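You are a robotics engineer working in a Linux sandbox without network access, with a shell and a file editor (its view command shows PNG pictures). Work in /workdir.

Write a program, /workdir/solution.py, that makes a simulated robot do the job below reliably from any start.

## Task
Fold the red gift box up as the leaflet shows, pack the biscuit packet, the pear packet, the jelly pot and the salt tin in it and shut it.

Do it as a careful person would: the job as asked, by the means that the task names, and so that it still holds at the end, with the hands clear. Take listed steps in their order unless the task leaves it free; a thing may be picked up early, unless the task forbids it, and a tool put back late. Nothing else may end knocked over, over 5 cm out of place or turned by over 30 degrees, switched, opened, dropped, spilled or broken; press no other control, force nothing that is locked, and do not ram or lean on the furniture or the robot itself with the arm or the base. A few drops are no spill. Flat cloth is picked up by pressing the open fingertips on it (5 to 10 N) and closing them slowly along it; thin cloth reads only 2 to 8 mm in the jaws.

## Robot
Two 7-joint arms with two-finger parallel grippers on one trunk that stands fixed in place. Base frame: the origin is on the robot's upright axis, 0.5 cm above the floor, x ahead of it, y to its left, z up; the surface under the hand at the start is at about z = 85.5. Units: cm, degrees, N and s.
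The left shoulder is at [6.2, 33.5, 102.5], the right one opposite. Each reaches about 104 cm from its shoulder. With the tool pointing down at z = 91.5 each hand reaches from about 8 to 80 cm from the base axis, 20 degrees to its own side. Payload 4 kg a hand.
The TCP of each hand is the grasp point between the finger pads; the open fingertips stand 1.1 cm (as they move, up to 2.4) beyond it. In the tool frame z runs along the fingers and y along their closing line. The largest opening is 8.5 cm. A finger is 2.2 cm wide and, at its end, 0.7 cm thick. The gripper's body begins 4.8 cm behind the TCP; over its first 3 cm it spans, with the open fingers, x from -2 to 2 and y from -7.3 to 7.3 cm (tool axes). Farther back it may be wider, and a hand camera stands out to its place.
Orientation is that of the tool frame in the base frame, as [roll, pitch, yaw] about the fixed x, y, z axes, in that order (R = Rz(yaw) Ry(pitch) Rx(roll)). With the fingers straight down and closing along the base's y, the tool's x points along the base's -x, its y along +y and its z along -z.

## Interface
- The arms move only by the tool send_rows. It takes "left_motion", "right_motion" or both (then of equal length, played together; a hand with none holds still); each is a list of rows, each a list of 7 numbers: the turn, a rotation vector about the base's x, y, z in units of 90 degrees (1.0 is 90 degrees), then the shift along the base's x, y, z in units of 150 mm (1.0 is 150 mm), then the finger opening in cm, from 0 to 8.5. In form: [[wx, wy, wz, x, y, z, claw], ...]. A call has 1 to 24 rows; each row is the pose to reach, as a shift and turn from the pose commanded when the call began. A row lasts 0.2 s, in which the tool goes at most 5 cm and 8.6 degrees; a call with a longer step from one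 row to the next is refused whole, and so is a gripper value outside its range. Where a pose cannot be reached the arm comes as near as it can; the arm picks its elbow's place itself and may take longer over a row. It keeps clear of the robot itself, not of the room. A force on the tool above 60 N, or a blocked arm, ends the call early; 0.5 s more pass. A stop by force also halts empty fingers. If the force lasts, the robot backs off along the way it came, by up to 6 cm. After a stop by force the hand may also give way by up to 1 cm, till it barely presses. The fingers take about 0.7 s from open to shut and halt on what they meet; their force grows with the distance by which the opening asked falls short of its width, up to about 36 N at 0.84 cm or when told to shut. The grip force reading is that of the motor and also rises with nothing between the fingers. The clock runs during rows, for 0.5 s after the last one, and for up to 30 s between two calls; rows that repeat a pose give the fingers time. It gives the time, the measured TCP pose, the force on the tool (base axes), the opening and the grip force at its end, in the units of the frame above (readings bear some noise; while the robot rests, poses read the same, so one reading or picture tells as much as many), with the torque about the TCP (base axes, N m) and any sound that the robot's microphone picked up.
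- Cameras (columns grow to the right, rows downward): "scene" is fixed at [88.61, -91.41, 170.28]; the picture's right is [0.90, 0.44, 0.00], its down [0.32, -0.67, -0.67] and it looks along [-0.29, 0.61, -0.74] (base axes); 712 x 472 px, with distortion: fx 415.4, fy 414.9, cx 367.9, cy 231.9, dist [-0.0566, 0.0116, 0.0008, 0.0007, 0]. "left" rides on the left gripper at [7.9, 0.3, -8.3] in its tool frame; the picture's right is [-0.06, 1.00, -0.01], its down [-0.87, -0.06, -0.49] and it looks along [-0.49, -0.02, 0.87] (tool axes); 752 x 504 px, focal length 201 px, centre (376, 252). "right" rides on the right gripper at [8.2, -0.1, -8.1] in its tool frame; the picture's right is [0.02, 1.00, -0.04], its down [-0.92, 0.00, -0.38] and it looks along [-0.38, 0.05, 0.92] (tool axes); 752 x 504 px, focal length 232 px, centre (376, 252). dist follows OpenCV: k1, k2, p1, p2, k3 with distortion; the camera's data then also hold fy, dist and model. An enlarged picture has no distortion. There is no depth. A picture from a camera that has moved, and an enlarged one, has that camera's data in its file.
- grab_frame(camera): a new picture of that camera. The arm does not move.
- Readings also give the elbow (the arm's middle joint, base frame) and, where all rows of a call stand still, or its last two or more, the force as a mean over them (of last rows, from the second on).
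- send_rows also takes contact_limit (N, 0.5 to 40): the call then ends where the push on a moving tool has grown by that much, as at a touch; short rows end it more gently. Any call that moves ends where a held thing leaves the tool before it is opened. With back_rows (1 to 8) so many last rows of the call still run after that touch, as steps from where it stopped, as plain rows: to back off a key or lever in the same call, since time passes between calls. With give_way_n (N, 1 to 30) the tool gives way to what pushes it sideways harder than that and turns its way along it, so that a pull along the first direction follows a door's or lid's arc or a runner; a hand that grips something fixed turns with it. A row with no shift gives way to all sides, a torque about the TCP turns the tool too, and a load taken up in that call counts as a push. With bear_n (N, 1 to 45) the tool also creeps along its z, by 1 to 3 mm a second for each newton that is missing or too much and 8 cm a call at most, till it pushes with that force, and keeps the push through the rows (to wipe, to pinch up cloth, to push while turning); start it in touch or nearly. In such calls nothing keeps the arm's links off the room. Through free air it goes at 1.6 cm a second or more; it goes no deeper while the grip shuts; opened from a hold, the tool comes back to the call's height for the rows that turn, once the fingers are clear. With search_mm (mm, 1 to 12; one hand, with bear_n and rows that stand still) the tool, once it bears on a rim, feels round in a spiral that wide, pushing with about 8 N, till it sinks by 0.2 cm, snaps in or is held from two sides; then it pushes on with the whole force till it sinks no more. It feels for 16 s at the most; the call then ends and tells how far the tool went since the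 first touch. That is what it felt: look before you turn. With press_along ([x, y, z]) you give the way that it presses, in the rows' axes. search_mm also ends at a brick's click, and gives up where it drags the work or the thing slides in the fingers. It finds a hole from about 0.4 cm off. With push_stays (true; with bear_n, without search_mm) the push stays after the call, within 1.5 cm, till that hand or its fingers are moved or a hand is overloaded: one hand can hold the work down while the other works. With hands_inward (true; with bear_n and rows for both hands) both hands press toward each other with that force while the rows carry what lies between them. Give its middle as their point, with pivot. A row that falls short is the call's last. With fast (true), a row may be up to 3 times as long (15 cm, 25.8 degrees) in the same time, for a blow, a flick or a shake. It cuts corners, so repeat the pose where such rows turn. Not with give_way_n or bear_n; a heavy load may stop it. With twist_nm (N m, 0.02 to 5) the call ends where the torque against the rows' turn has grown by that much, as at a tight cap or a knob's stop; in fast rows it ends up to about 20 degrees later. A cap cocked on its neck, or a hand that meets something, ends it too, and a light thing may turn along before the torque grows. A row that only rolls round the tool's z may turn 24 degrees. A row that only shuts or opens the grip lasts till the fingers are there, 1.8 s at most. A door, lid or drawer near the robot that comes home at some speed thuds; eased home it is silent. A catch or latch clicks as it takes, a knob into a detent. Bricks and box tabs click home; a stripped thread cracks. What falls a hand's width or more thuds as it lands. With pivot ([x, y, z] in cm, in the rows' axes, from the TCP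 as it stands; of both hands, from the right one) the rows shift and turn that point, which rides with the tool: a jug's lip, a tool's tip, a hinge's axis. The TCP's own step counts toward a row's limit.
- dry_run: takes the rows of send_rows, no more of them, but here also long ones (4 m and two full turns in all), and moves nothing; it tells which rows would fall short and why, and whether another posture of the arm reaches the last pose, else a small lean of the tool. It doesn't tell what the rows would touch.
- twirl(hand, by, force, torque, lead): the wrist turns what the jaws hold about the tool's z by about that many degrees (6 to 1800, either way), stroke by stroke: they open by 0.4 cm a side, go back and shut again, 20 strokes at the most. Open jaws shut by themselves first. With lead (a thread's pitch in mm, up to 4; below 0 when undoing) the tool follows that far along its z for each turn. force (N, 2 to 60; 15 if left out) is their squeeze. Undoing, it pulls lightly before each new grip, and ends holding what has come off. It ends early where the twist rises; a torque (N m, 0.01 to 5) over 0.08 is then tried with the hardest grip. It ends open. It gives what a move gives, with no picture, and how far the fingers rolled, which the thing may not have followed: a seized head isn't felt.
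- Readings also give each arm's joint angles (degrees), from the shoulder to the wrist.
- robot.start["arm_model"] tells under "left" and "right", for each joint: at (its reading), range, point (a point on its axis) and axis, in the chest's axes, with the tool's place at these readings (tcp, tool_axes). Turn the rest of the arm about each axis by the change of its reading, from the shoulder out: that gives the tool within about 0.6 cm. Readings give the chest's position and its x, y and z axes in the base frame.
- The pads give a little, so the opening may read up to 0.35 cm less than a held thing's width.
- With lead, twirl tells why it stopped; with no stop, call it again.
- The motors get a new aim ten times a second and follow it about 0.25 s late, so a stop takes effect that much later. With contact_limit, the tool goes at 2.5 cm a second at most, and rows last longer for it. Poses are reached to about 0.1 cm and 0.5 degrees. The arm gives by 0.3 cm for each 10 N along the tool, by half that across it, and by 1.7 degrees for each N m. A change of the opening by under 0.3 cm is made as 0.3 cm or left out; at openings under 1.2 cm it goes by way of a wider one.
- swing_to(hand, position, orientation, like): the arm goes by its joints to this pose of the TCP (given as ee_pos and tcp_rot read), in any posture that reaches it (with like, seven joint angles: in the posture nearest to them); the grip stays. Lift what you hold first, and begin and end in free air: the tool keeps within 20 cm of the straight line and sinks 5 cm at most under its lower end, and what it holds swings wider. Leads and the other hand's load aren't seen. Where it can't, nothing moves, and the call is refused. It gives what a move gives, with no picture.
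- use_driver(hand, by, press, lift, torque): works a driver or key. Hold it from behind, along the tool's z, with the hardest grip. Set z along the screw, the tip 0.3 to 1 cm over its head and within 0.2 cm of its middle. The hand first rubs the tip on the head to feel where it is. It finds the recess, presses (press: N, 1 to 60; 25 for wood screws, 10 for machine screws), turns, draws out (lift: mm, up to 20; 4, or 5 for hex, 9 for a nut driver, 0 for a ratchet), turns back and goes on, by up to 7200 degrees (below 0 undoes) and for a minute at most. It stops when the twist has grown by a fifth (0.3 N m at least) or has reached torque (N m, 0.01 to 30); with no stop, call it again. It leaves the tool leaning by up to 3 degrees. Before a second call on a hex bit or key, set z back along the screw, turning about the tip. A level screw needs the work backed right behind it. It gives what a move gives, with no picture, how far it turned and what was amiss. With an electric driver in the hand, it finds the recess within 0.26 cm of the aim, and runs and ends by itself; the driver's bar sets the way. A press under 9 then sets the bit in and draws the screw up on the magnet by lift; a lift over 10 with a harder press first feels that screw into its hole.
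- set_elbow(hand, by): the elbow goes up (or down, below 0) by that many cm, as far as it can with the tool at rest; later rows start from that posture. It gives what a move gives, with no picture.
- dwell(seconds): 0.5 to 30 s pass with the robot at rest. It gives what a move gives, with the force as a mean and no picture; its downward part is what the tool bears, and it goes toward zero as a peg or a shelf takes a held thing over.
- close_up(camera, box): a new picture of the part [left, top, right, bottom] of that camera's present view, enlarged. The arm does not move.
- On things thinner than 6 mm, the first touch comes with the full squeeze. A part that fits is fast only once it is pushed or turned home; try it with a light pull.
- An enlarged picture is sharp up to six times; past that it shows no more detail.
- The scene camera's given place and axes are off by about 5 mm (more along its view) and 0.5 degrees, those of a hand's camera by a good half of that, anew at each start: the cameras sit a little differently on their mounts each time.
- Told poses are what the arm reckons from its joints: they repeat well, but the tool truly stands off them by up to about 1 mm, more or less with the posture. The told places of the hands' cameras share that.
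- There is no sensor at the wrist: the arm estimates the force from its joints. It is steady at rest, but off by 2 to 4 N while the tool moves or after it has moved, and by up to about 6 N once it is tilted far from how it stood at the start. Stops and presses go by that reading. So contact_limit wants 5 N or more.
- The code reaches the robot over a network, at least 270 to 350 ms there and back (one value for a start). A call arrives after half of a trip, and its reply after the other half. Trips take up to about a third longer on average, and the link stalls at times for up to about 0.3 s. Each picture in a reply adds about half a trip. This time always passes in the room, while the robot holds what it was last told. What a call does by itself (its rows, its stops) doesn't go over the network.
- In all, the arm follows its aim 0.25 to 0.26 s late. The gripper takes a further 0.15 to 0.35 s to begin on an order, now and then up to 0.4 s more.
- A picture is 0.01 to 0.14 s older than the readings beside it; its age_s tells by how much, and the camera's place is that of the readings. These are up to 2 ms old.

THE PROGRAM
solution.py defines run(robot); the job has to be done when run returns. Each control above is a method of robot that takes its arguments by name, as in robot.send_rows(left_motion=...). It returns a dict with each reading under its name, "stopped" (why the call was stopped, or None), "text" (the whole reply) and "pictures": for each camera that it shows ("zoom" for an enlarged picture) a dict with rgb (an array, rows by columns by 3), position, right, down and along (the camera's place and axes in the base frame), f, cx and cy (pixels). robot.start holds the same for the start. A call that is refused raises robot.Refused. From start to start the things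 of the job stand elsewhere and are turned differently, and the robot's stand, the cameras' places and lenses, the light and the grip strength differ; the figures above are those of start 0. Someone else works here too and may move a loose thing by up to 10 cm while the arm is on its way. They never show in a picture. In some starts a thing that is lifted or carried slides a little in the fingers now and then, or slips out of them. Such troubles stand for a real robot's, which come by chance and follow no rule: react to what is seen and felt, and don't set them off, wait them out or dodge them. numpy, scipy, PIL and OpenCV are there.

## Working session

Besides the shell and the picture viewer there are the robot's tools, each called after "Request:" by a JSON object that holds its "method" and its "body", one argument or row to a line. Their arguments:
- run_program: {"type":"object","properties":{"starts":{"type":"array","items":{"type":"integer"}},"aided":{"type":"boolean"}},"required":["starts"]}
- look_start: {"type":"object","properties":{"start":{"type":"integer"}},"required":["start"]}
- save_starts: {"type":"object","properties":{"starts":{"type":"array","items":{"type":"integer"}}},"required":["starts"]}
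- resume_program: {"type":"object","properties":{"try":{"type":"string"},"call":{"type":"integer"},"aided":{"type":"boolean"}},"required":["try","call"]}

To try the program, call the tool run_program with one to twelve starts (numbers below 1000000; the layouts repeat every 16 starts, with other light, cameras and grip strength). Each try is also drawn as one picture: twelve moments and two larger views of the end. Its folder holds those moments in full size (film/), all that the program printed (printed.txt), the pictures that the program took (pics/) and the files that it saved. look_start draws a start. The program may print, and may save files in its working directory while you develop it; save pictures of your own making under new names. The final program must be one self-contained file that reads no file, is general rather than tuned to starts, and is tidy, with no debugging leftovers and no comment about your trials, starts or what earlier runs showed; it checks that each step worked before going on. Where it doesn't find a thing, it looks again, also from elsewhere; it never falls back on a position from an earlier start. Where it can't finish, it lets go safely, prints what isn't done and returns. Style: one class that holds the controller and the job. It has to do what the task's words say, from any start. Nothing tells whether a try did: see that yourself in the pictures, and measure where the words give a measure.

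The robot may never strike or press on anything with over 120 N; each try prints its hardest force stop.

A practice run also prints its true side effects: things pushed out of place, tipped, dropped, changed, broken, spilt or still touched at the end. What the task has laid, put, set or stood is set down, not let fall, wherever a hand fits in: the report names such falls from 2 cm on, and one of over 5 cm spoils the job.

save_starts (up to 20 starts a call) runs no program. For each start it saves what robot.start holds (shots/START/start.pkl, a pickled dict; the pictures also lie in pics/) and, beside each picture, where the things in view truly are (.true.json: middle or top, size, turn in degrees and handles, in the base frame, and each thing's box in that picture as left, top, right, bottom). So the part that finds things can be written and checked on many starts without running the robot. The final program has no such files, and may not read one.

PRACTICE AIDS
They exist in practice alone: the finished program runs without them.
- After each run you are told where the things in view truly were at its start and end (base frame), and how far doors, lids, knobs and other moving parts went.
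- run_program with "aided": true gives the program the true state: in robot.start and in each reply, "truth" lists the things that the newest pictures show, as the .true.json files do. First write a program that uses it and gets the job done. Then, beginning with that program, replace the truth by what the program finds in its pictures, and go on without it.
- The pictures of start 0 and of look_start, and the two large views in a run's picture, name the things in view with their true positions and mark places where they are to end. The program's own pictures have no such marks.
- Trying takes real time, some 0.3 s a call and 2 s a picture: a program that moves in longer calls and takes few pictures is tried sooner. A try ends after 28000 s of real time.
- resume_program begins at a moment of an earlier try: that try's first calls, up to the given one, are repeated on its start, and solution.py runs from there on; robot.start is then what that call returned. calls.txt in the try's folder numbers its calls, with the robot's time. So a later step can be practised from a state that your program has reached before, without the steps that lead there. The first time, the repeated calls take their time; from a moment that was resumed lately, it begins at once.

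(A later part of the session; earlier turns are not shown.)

View /workdir/runs/003_start0/pics/008_zoom.png

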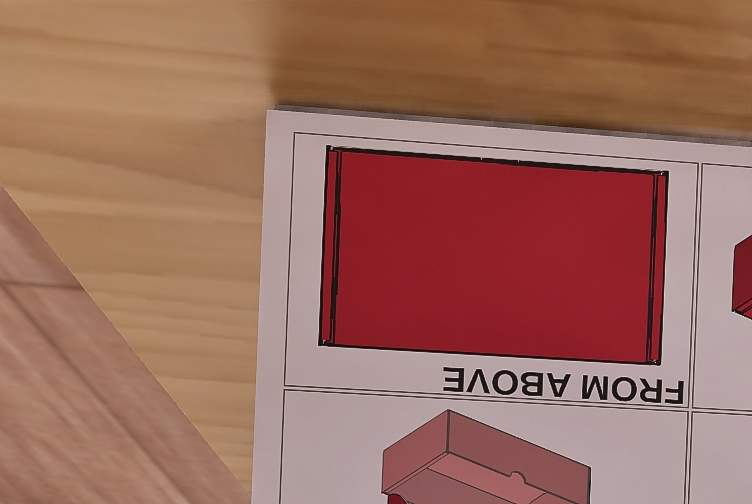

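View /workdir/runs/002_start0/pics/007_zoom.png

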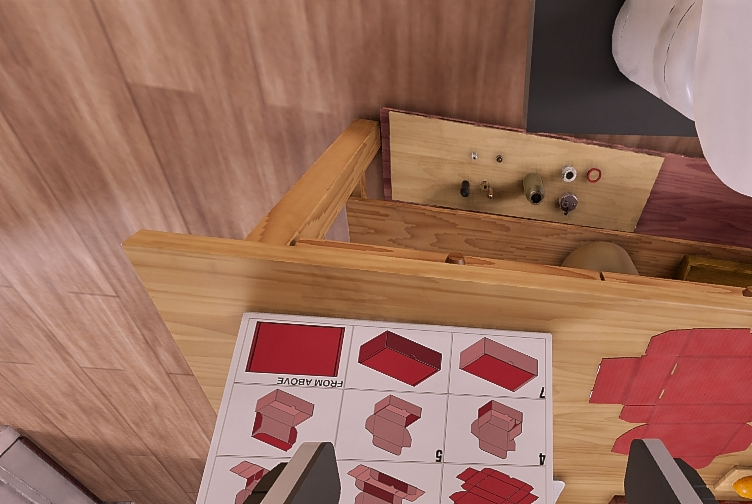

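```bash
cd /workdir && python3 - <<'E'
from PIL import Image
fs=['003_start0/pics/%s'%n for n in ('007_right.png','010_zoom.png','011_zoom.png','012_zoom.png','013_zoom.png','015_zoom.png')]+['004_start0/pics/002_right.png','004_start0/pics/003_zoom.png','002_start0/pics/003_zoom.png']
W,H=500,335
im=Image.new('RGB',(W*3,H*3))
for i,f in enumerate(fs):
    im.paste(Image.open('runs/'+f).convert('RGB').rotate(180).resize((W,H),Image.LANCZOS),((i%3)*W,(i//3)*H))
im.save('/tmp/leaf.png')
E
```

```text
(no output)
```

View /tmp/leaf.png

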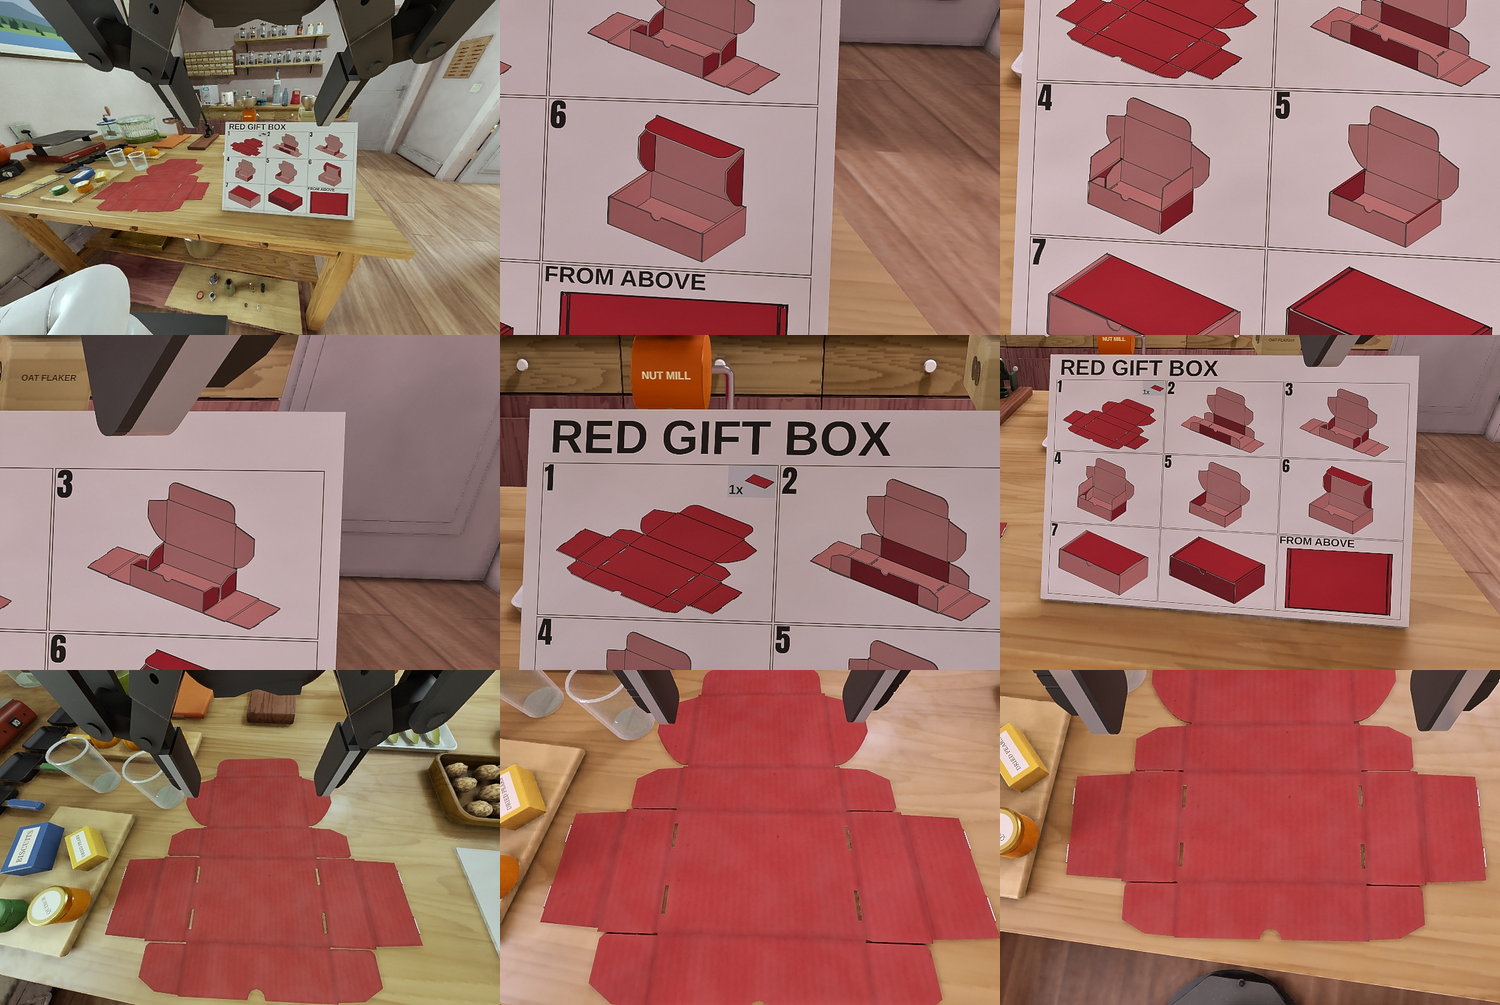

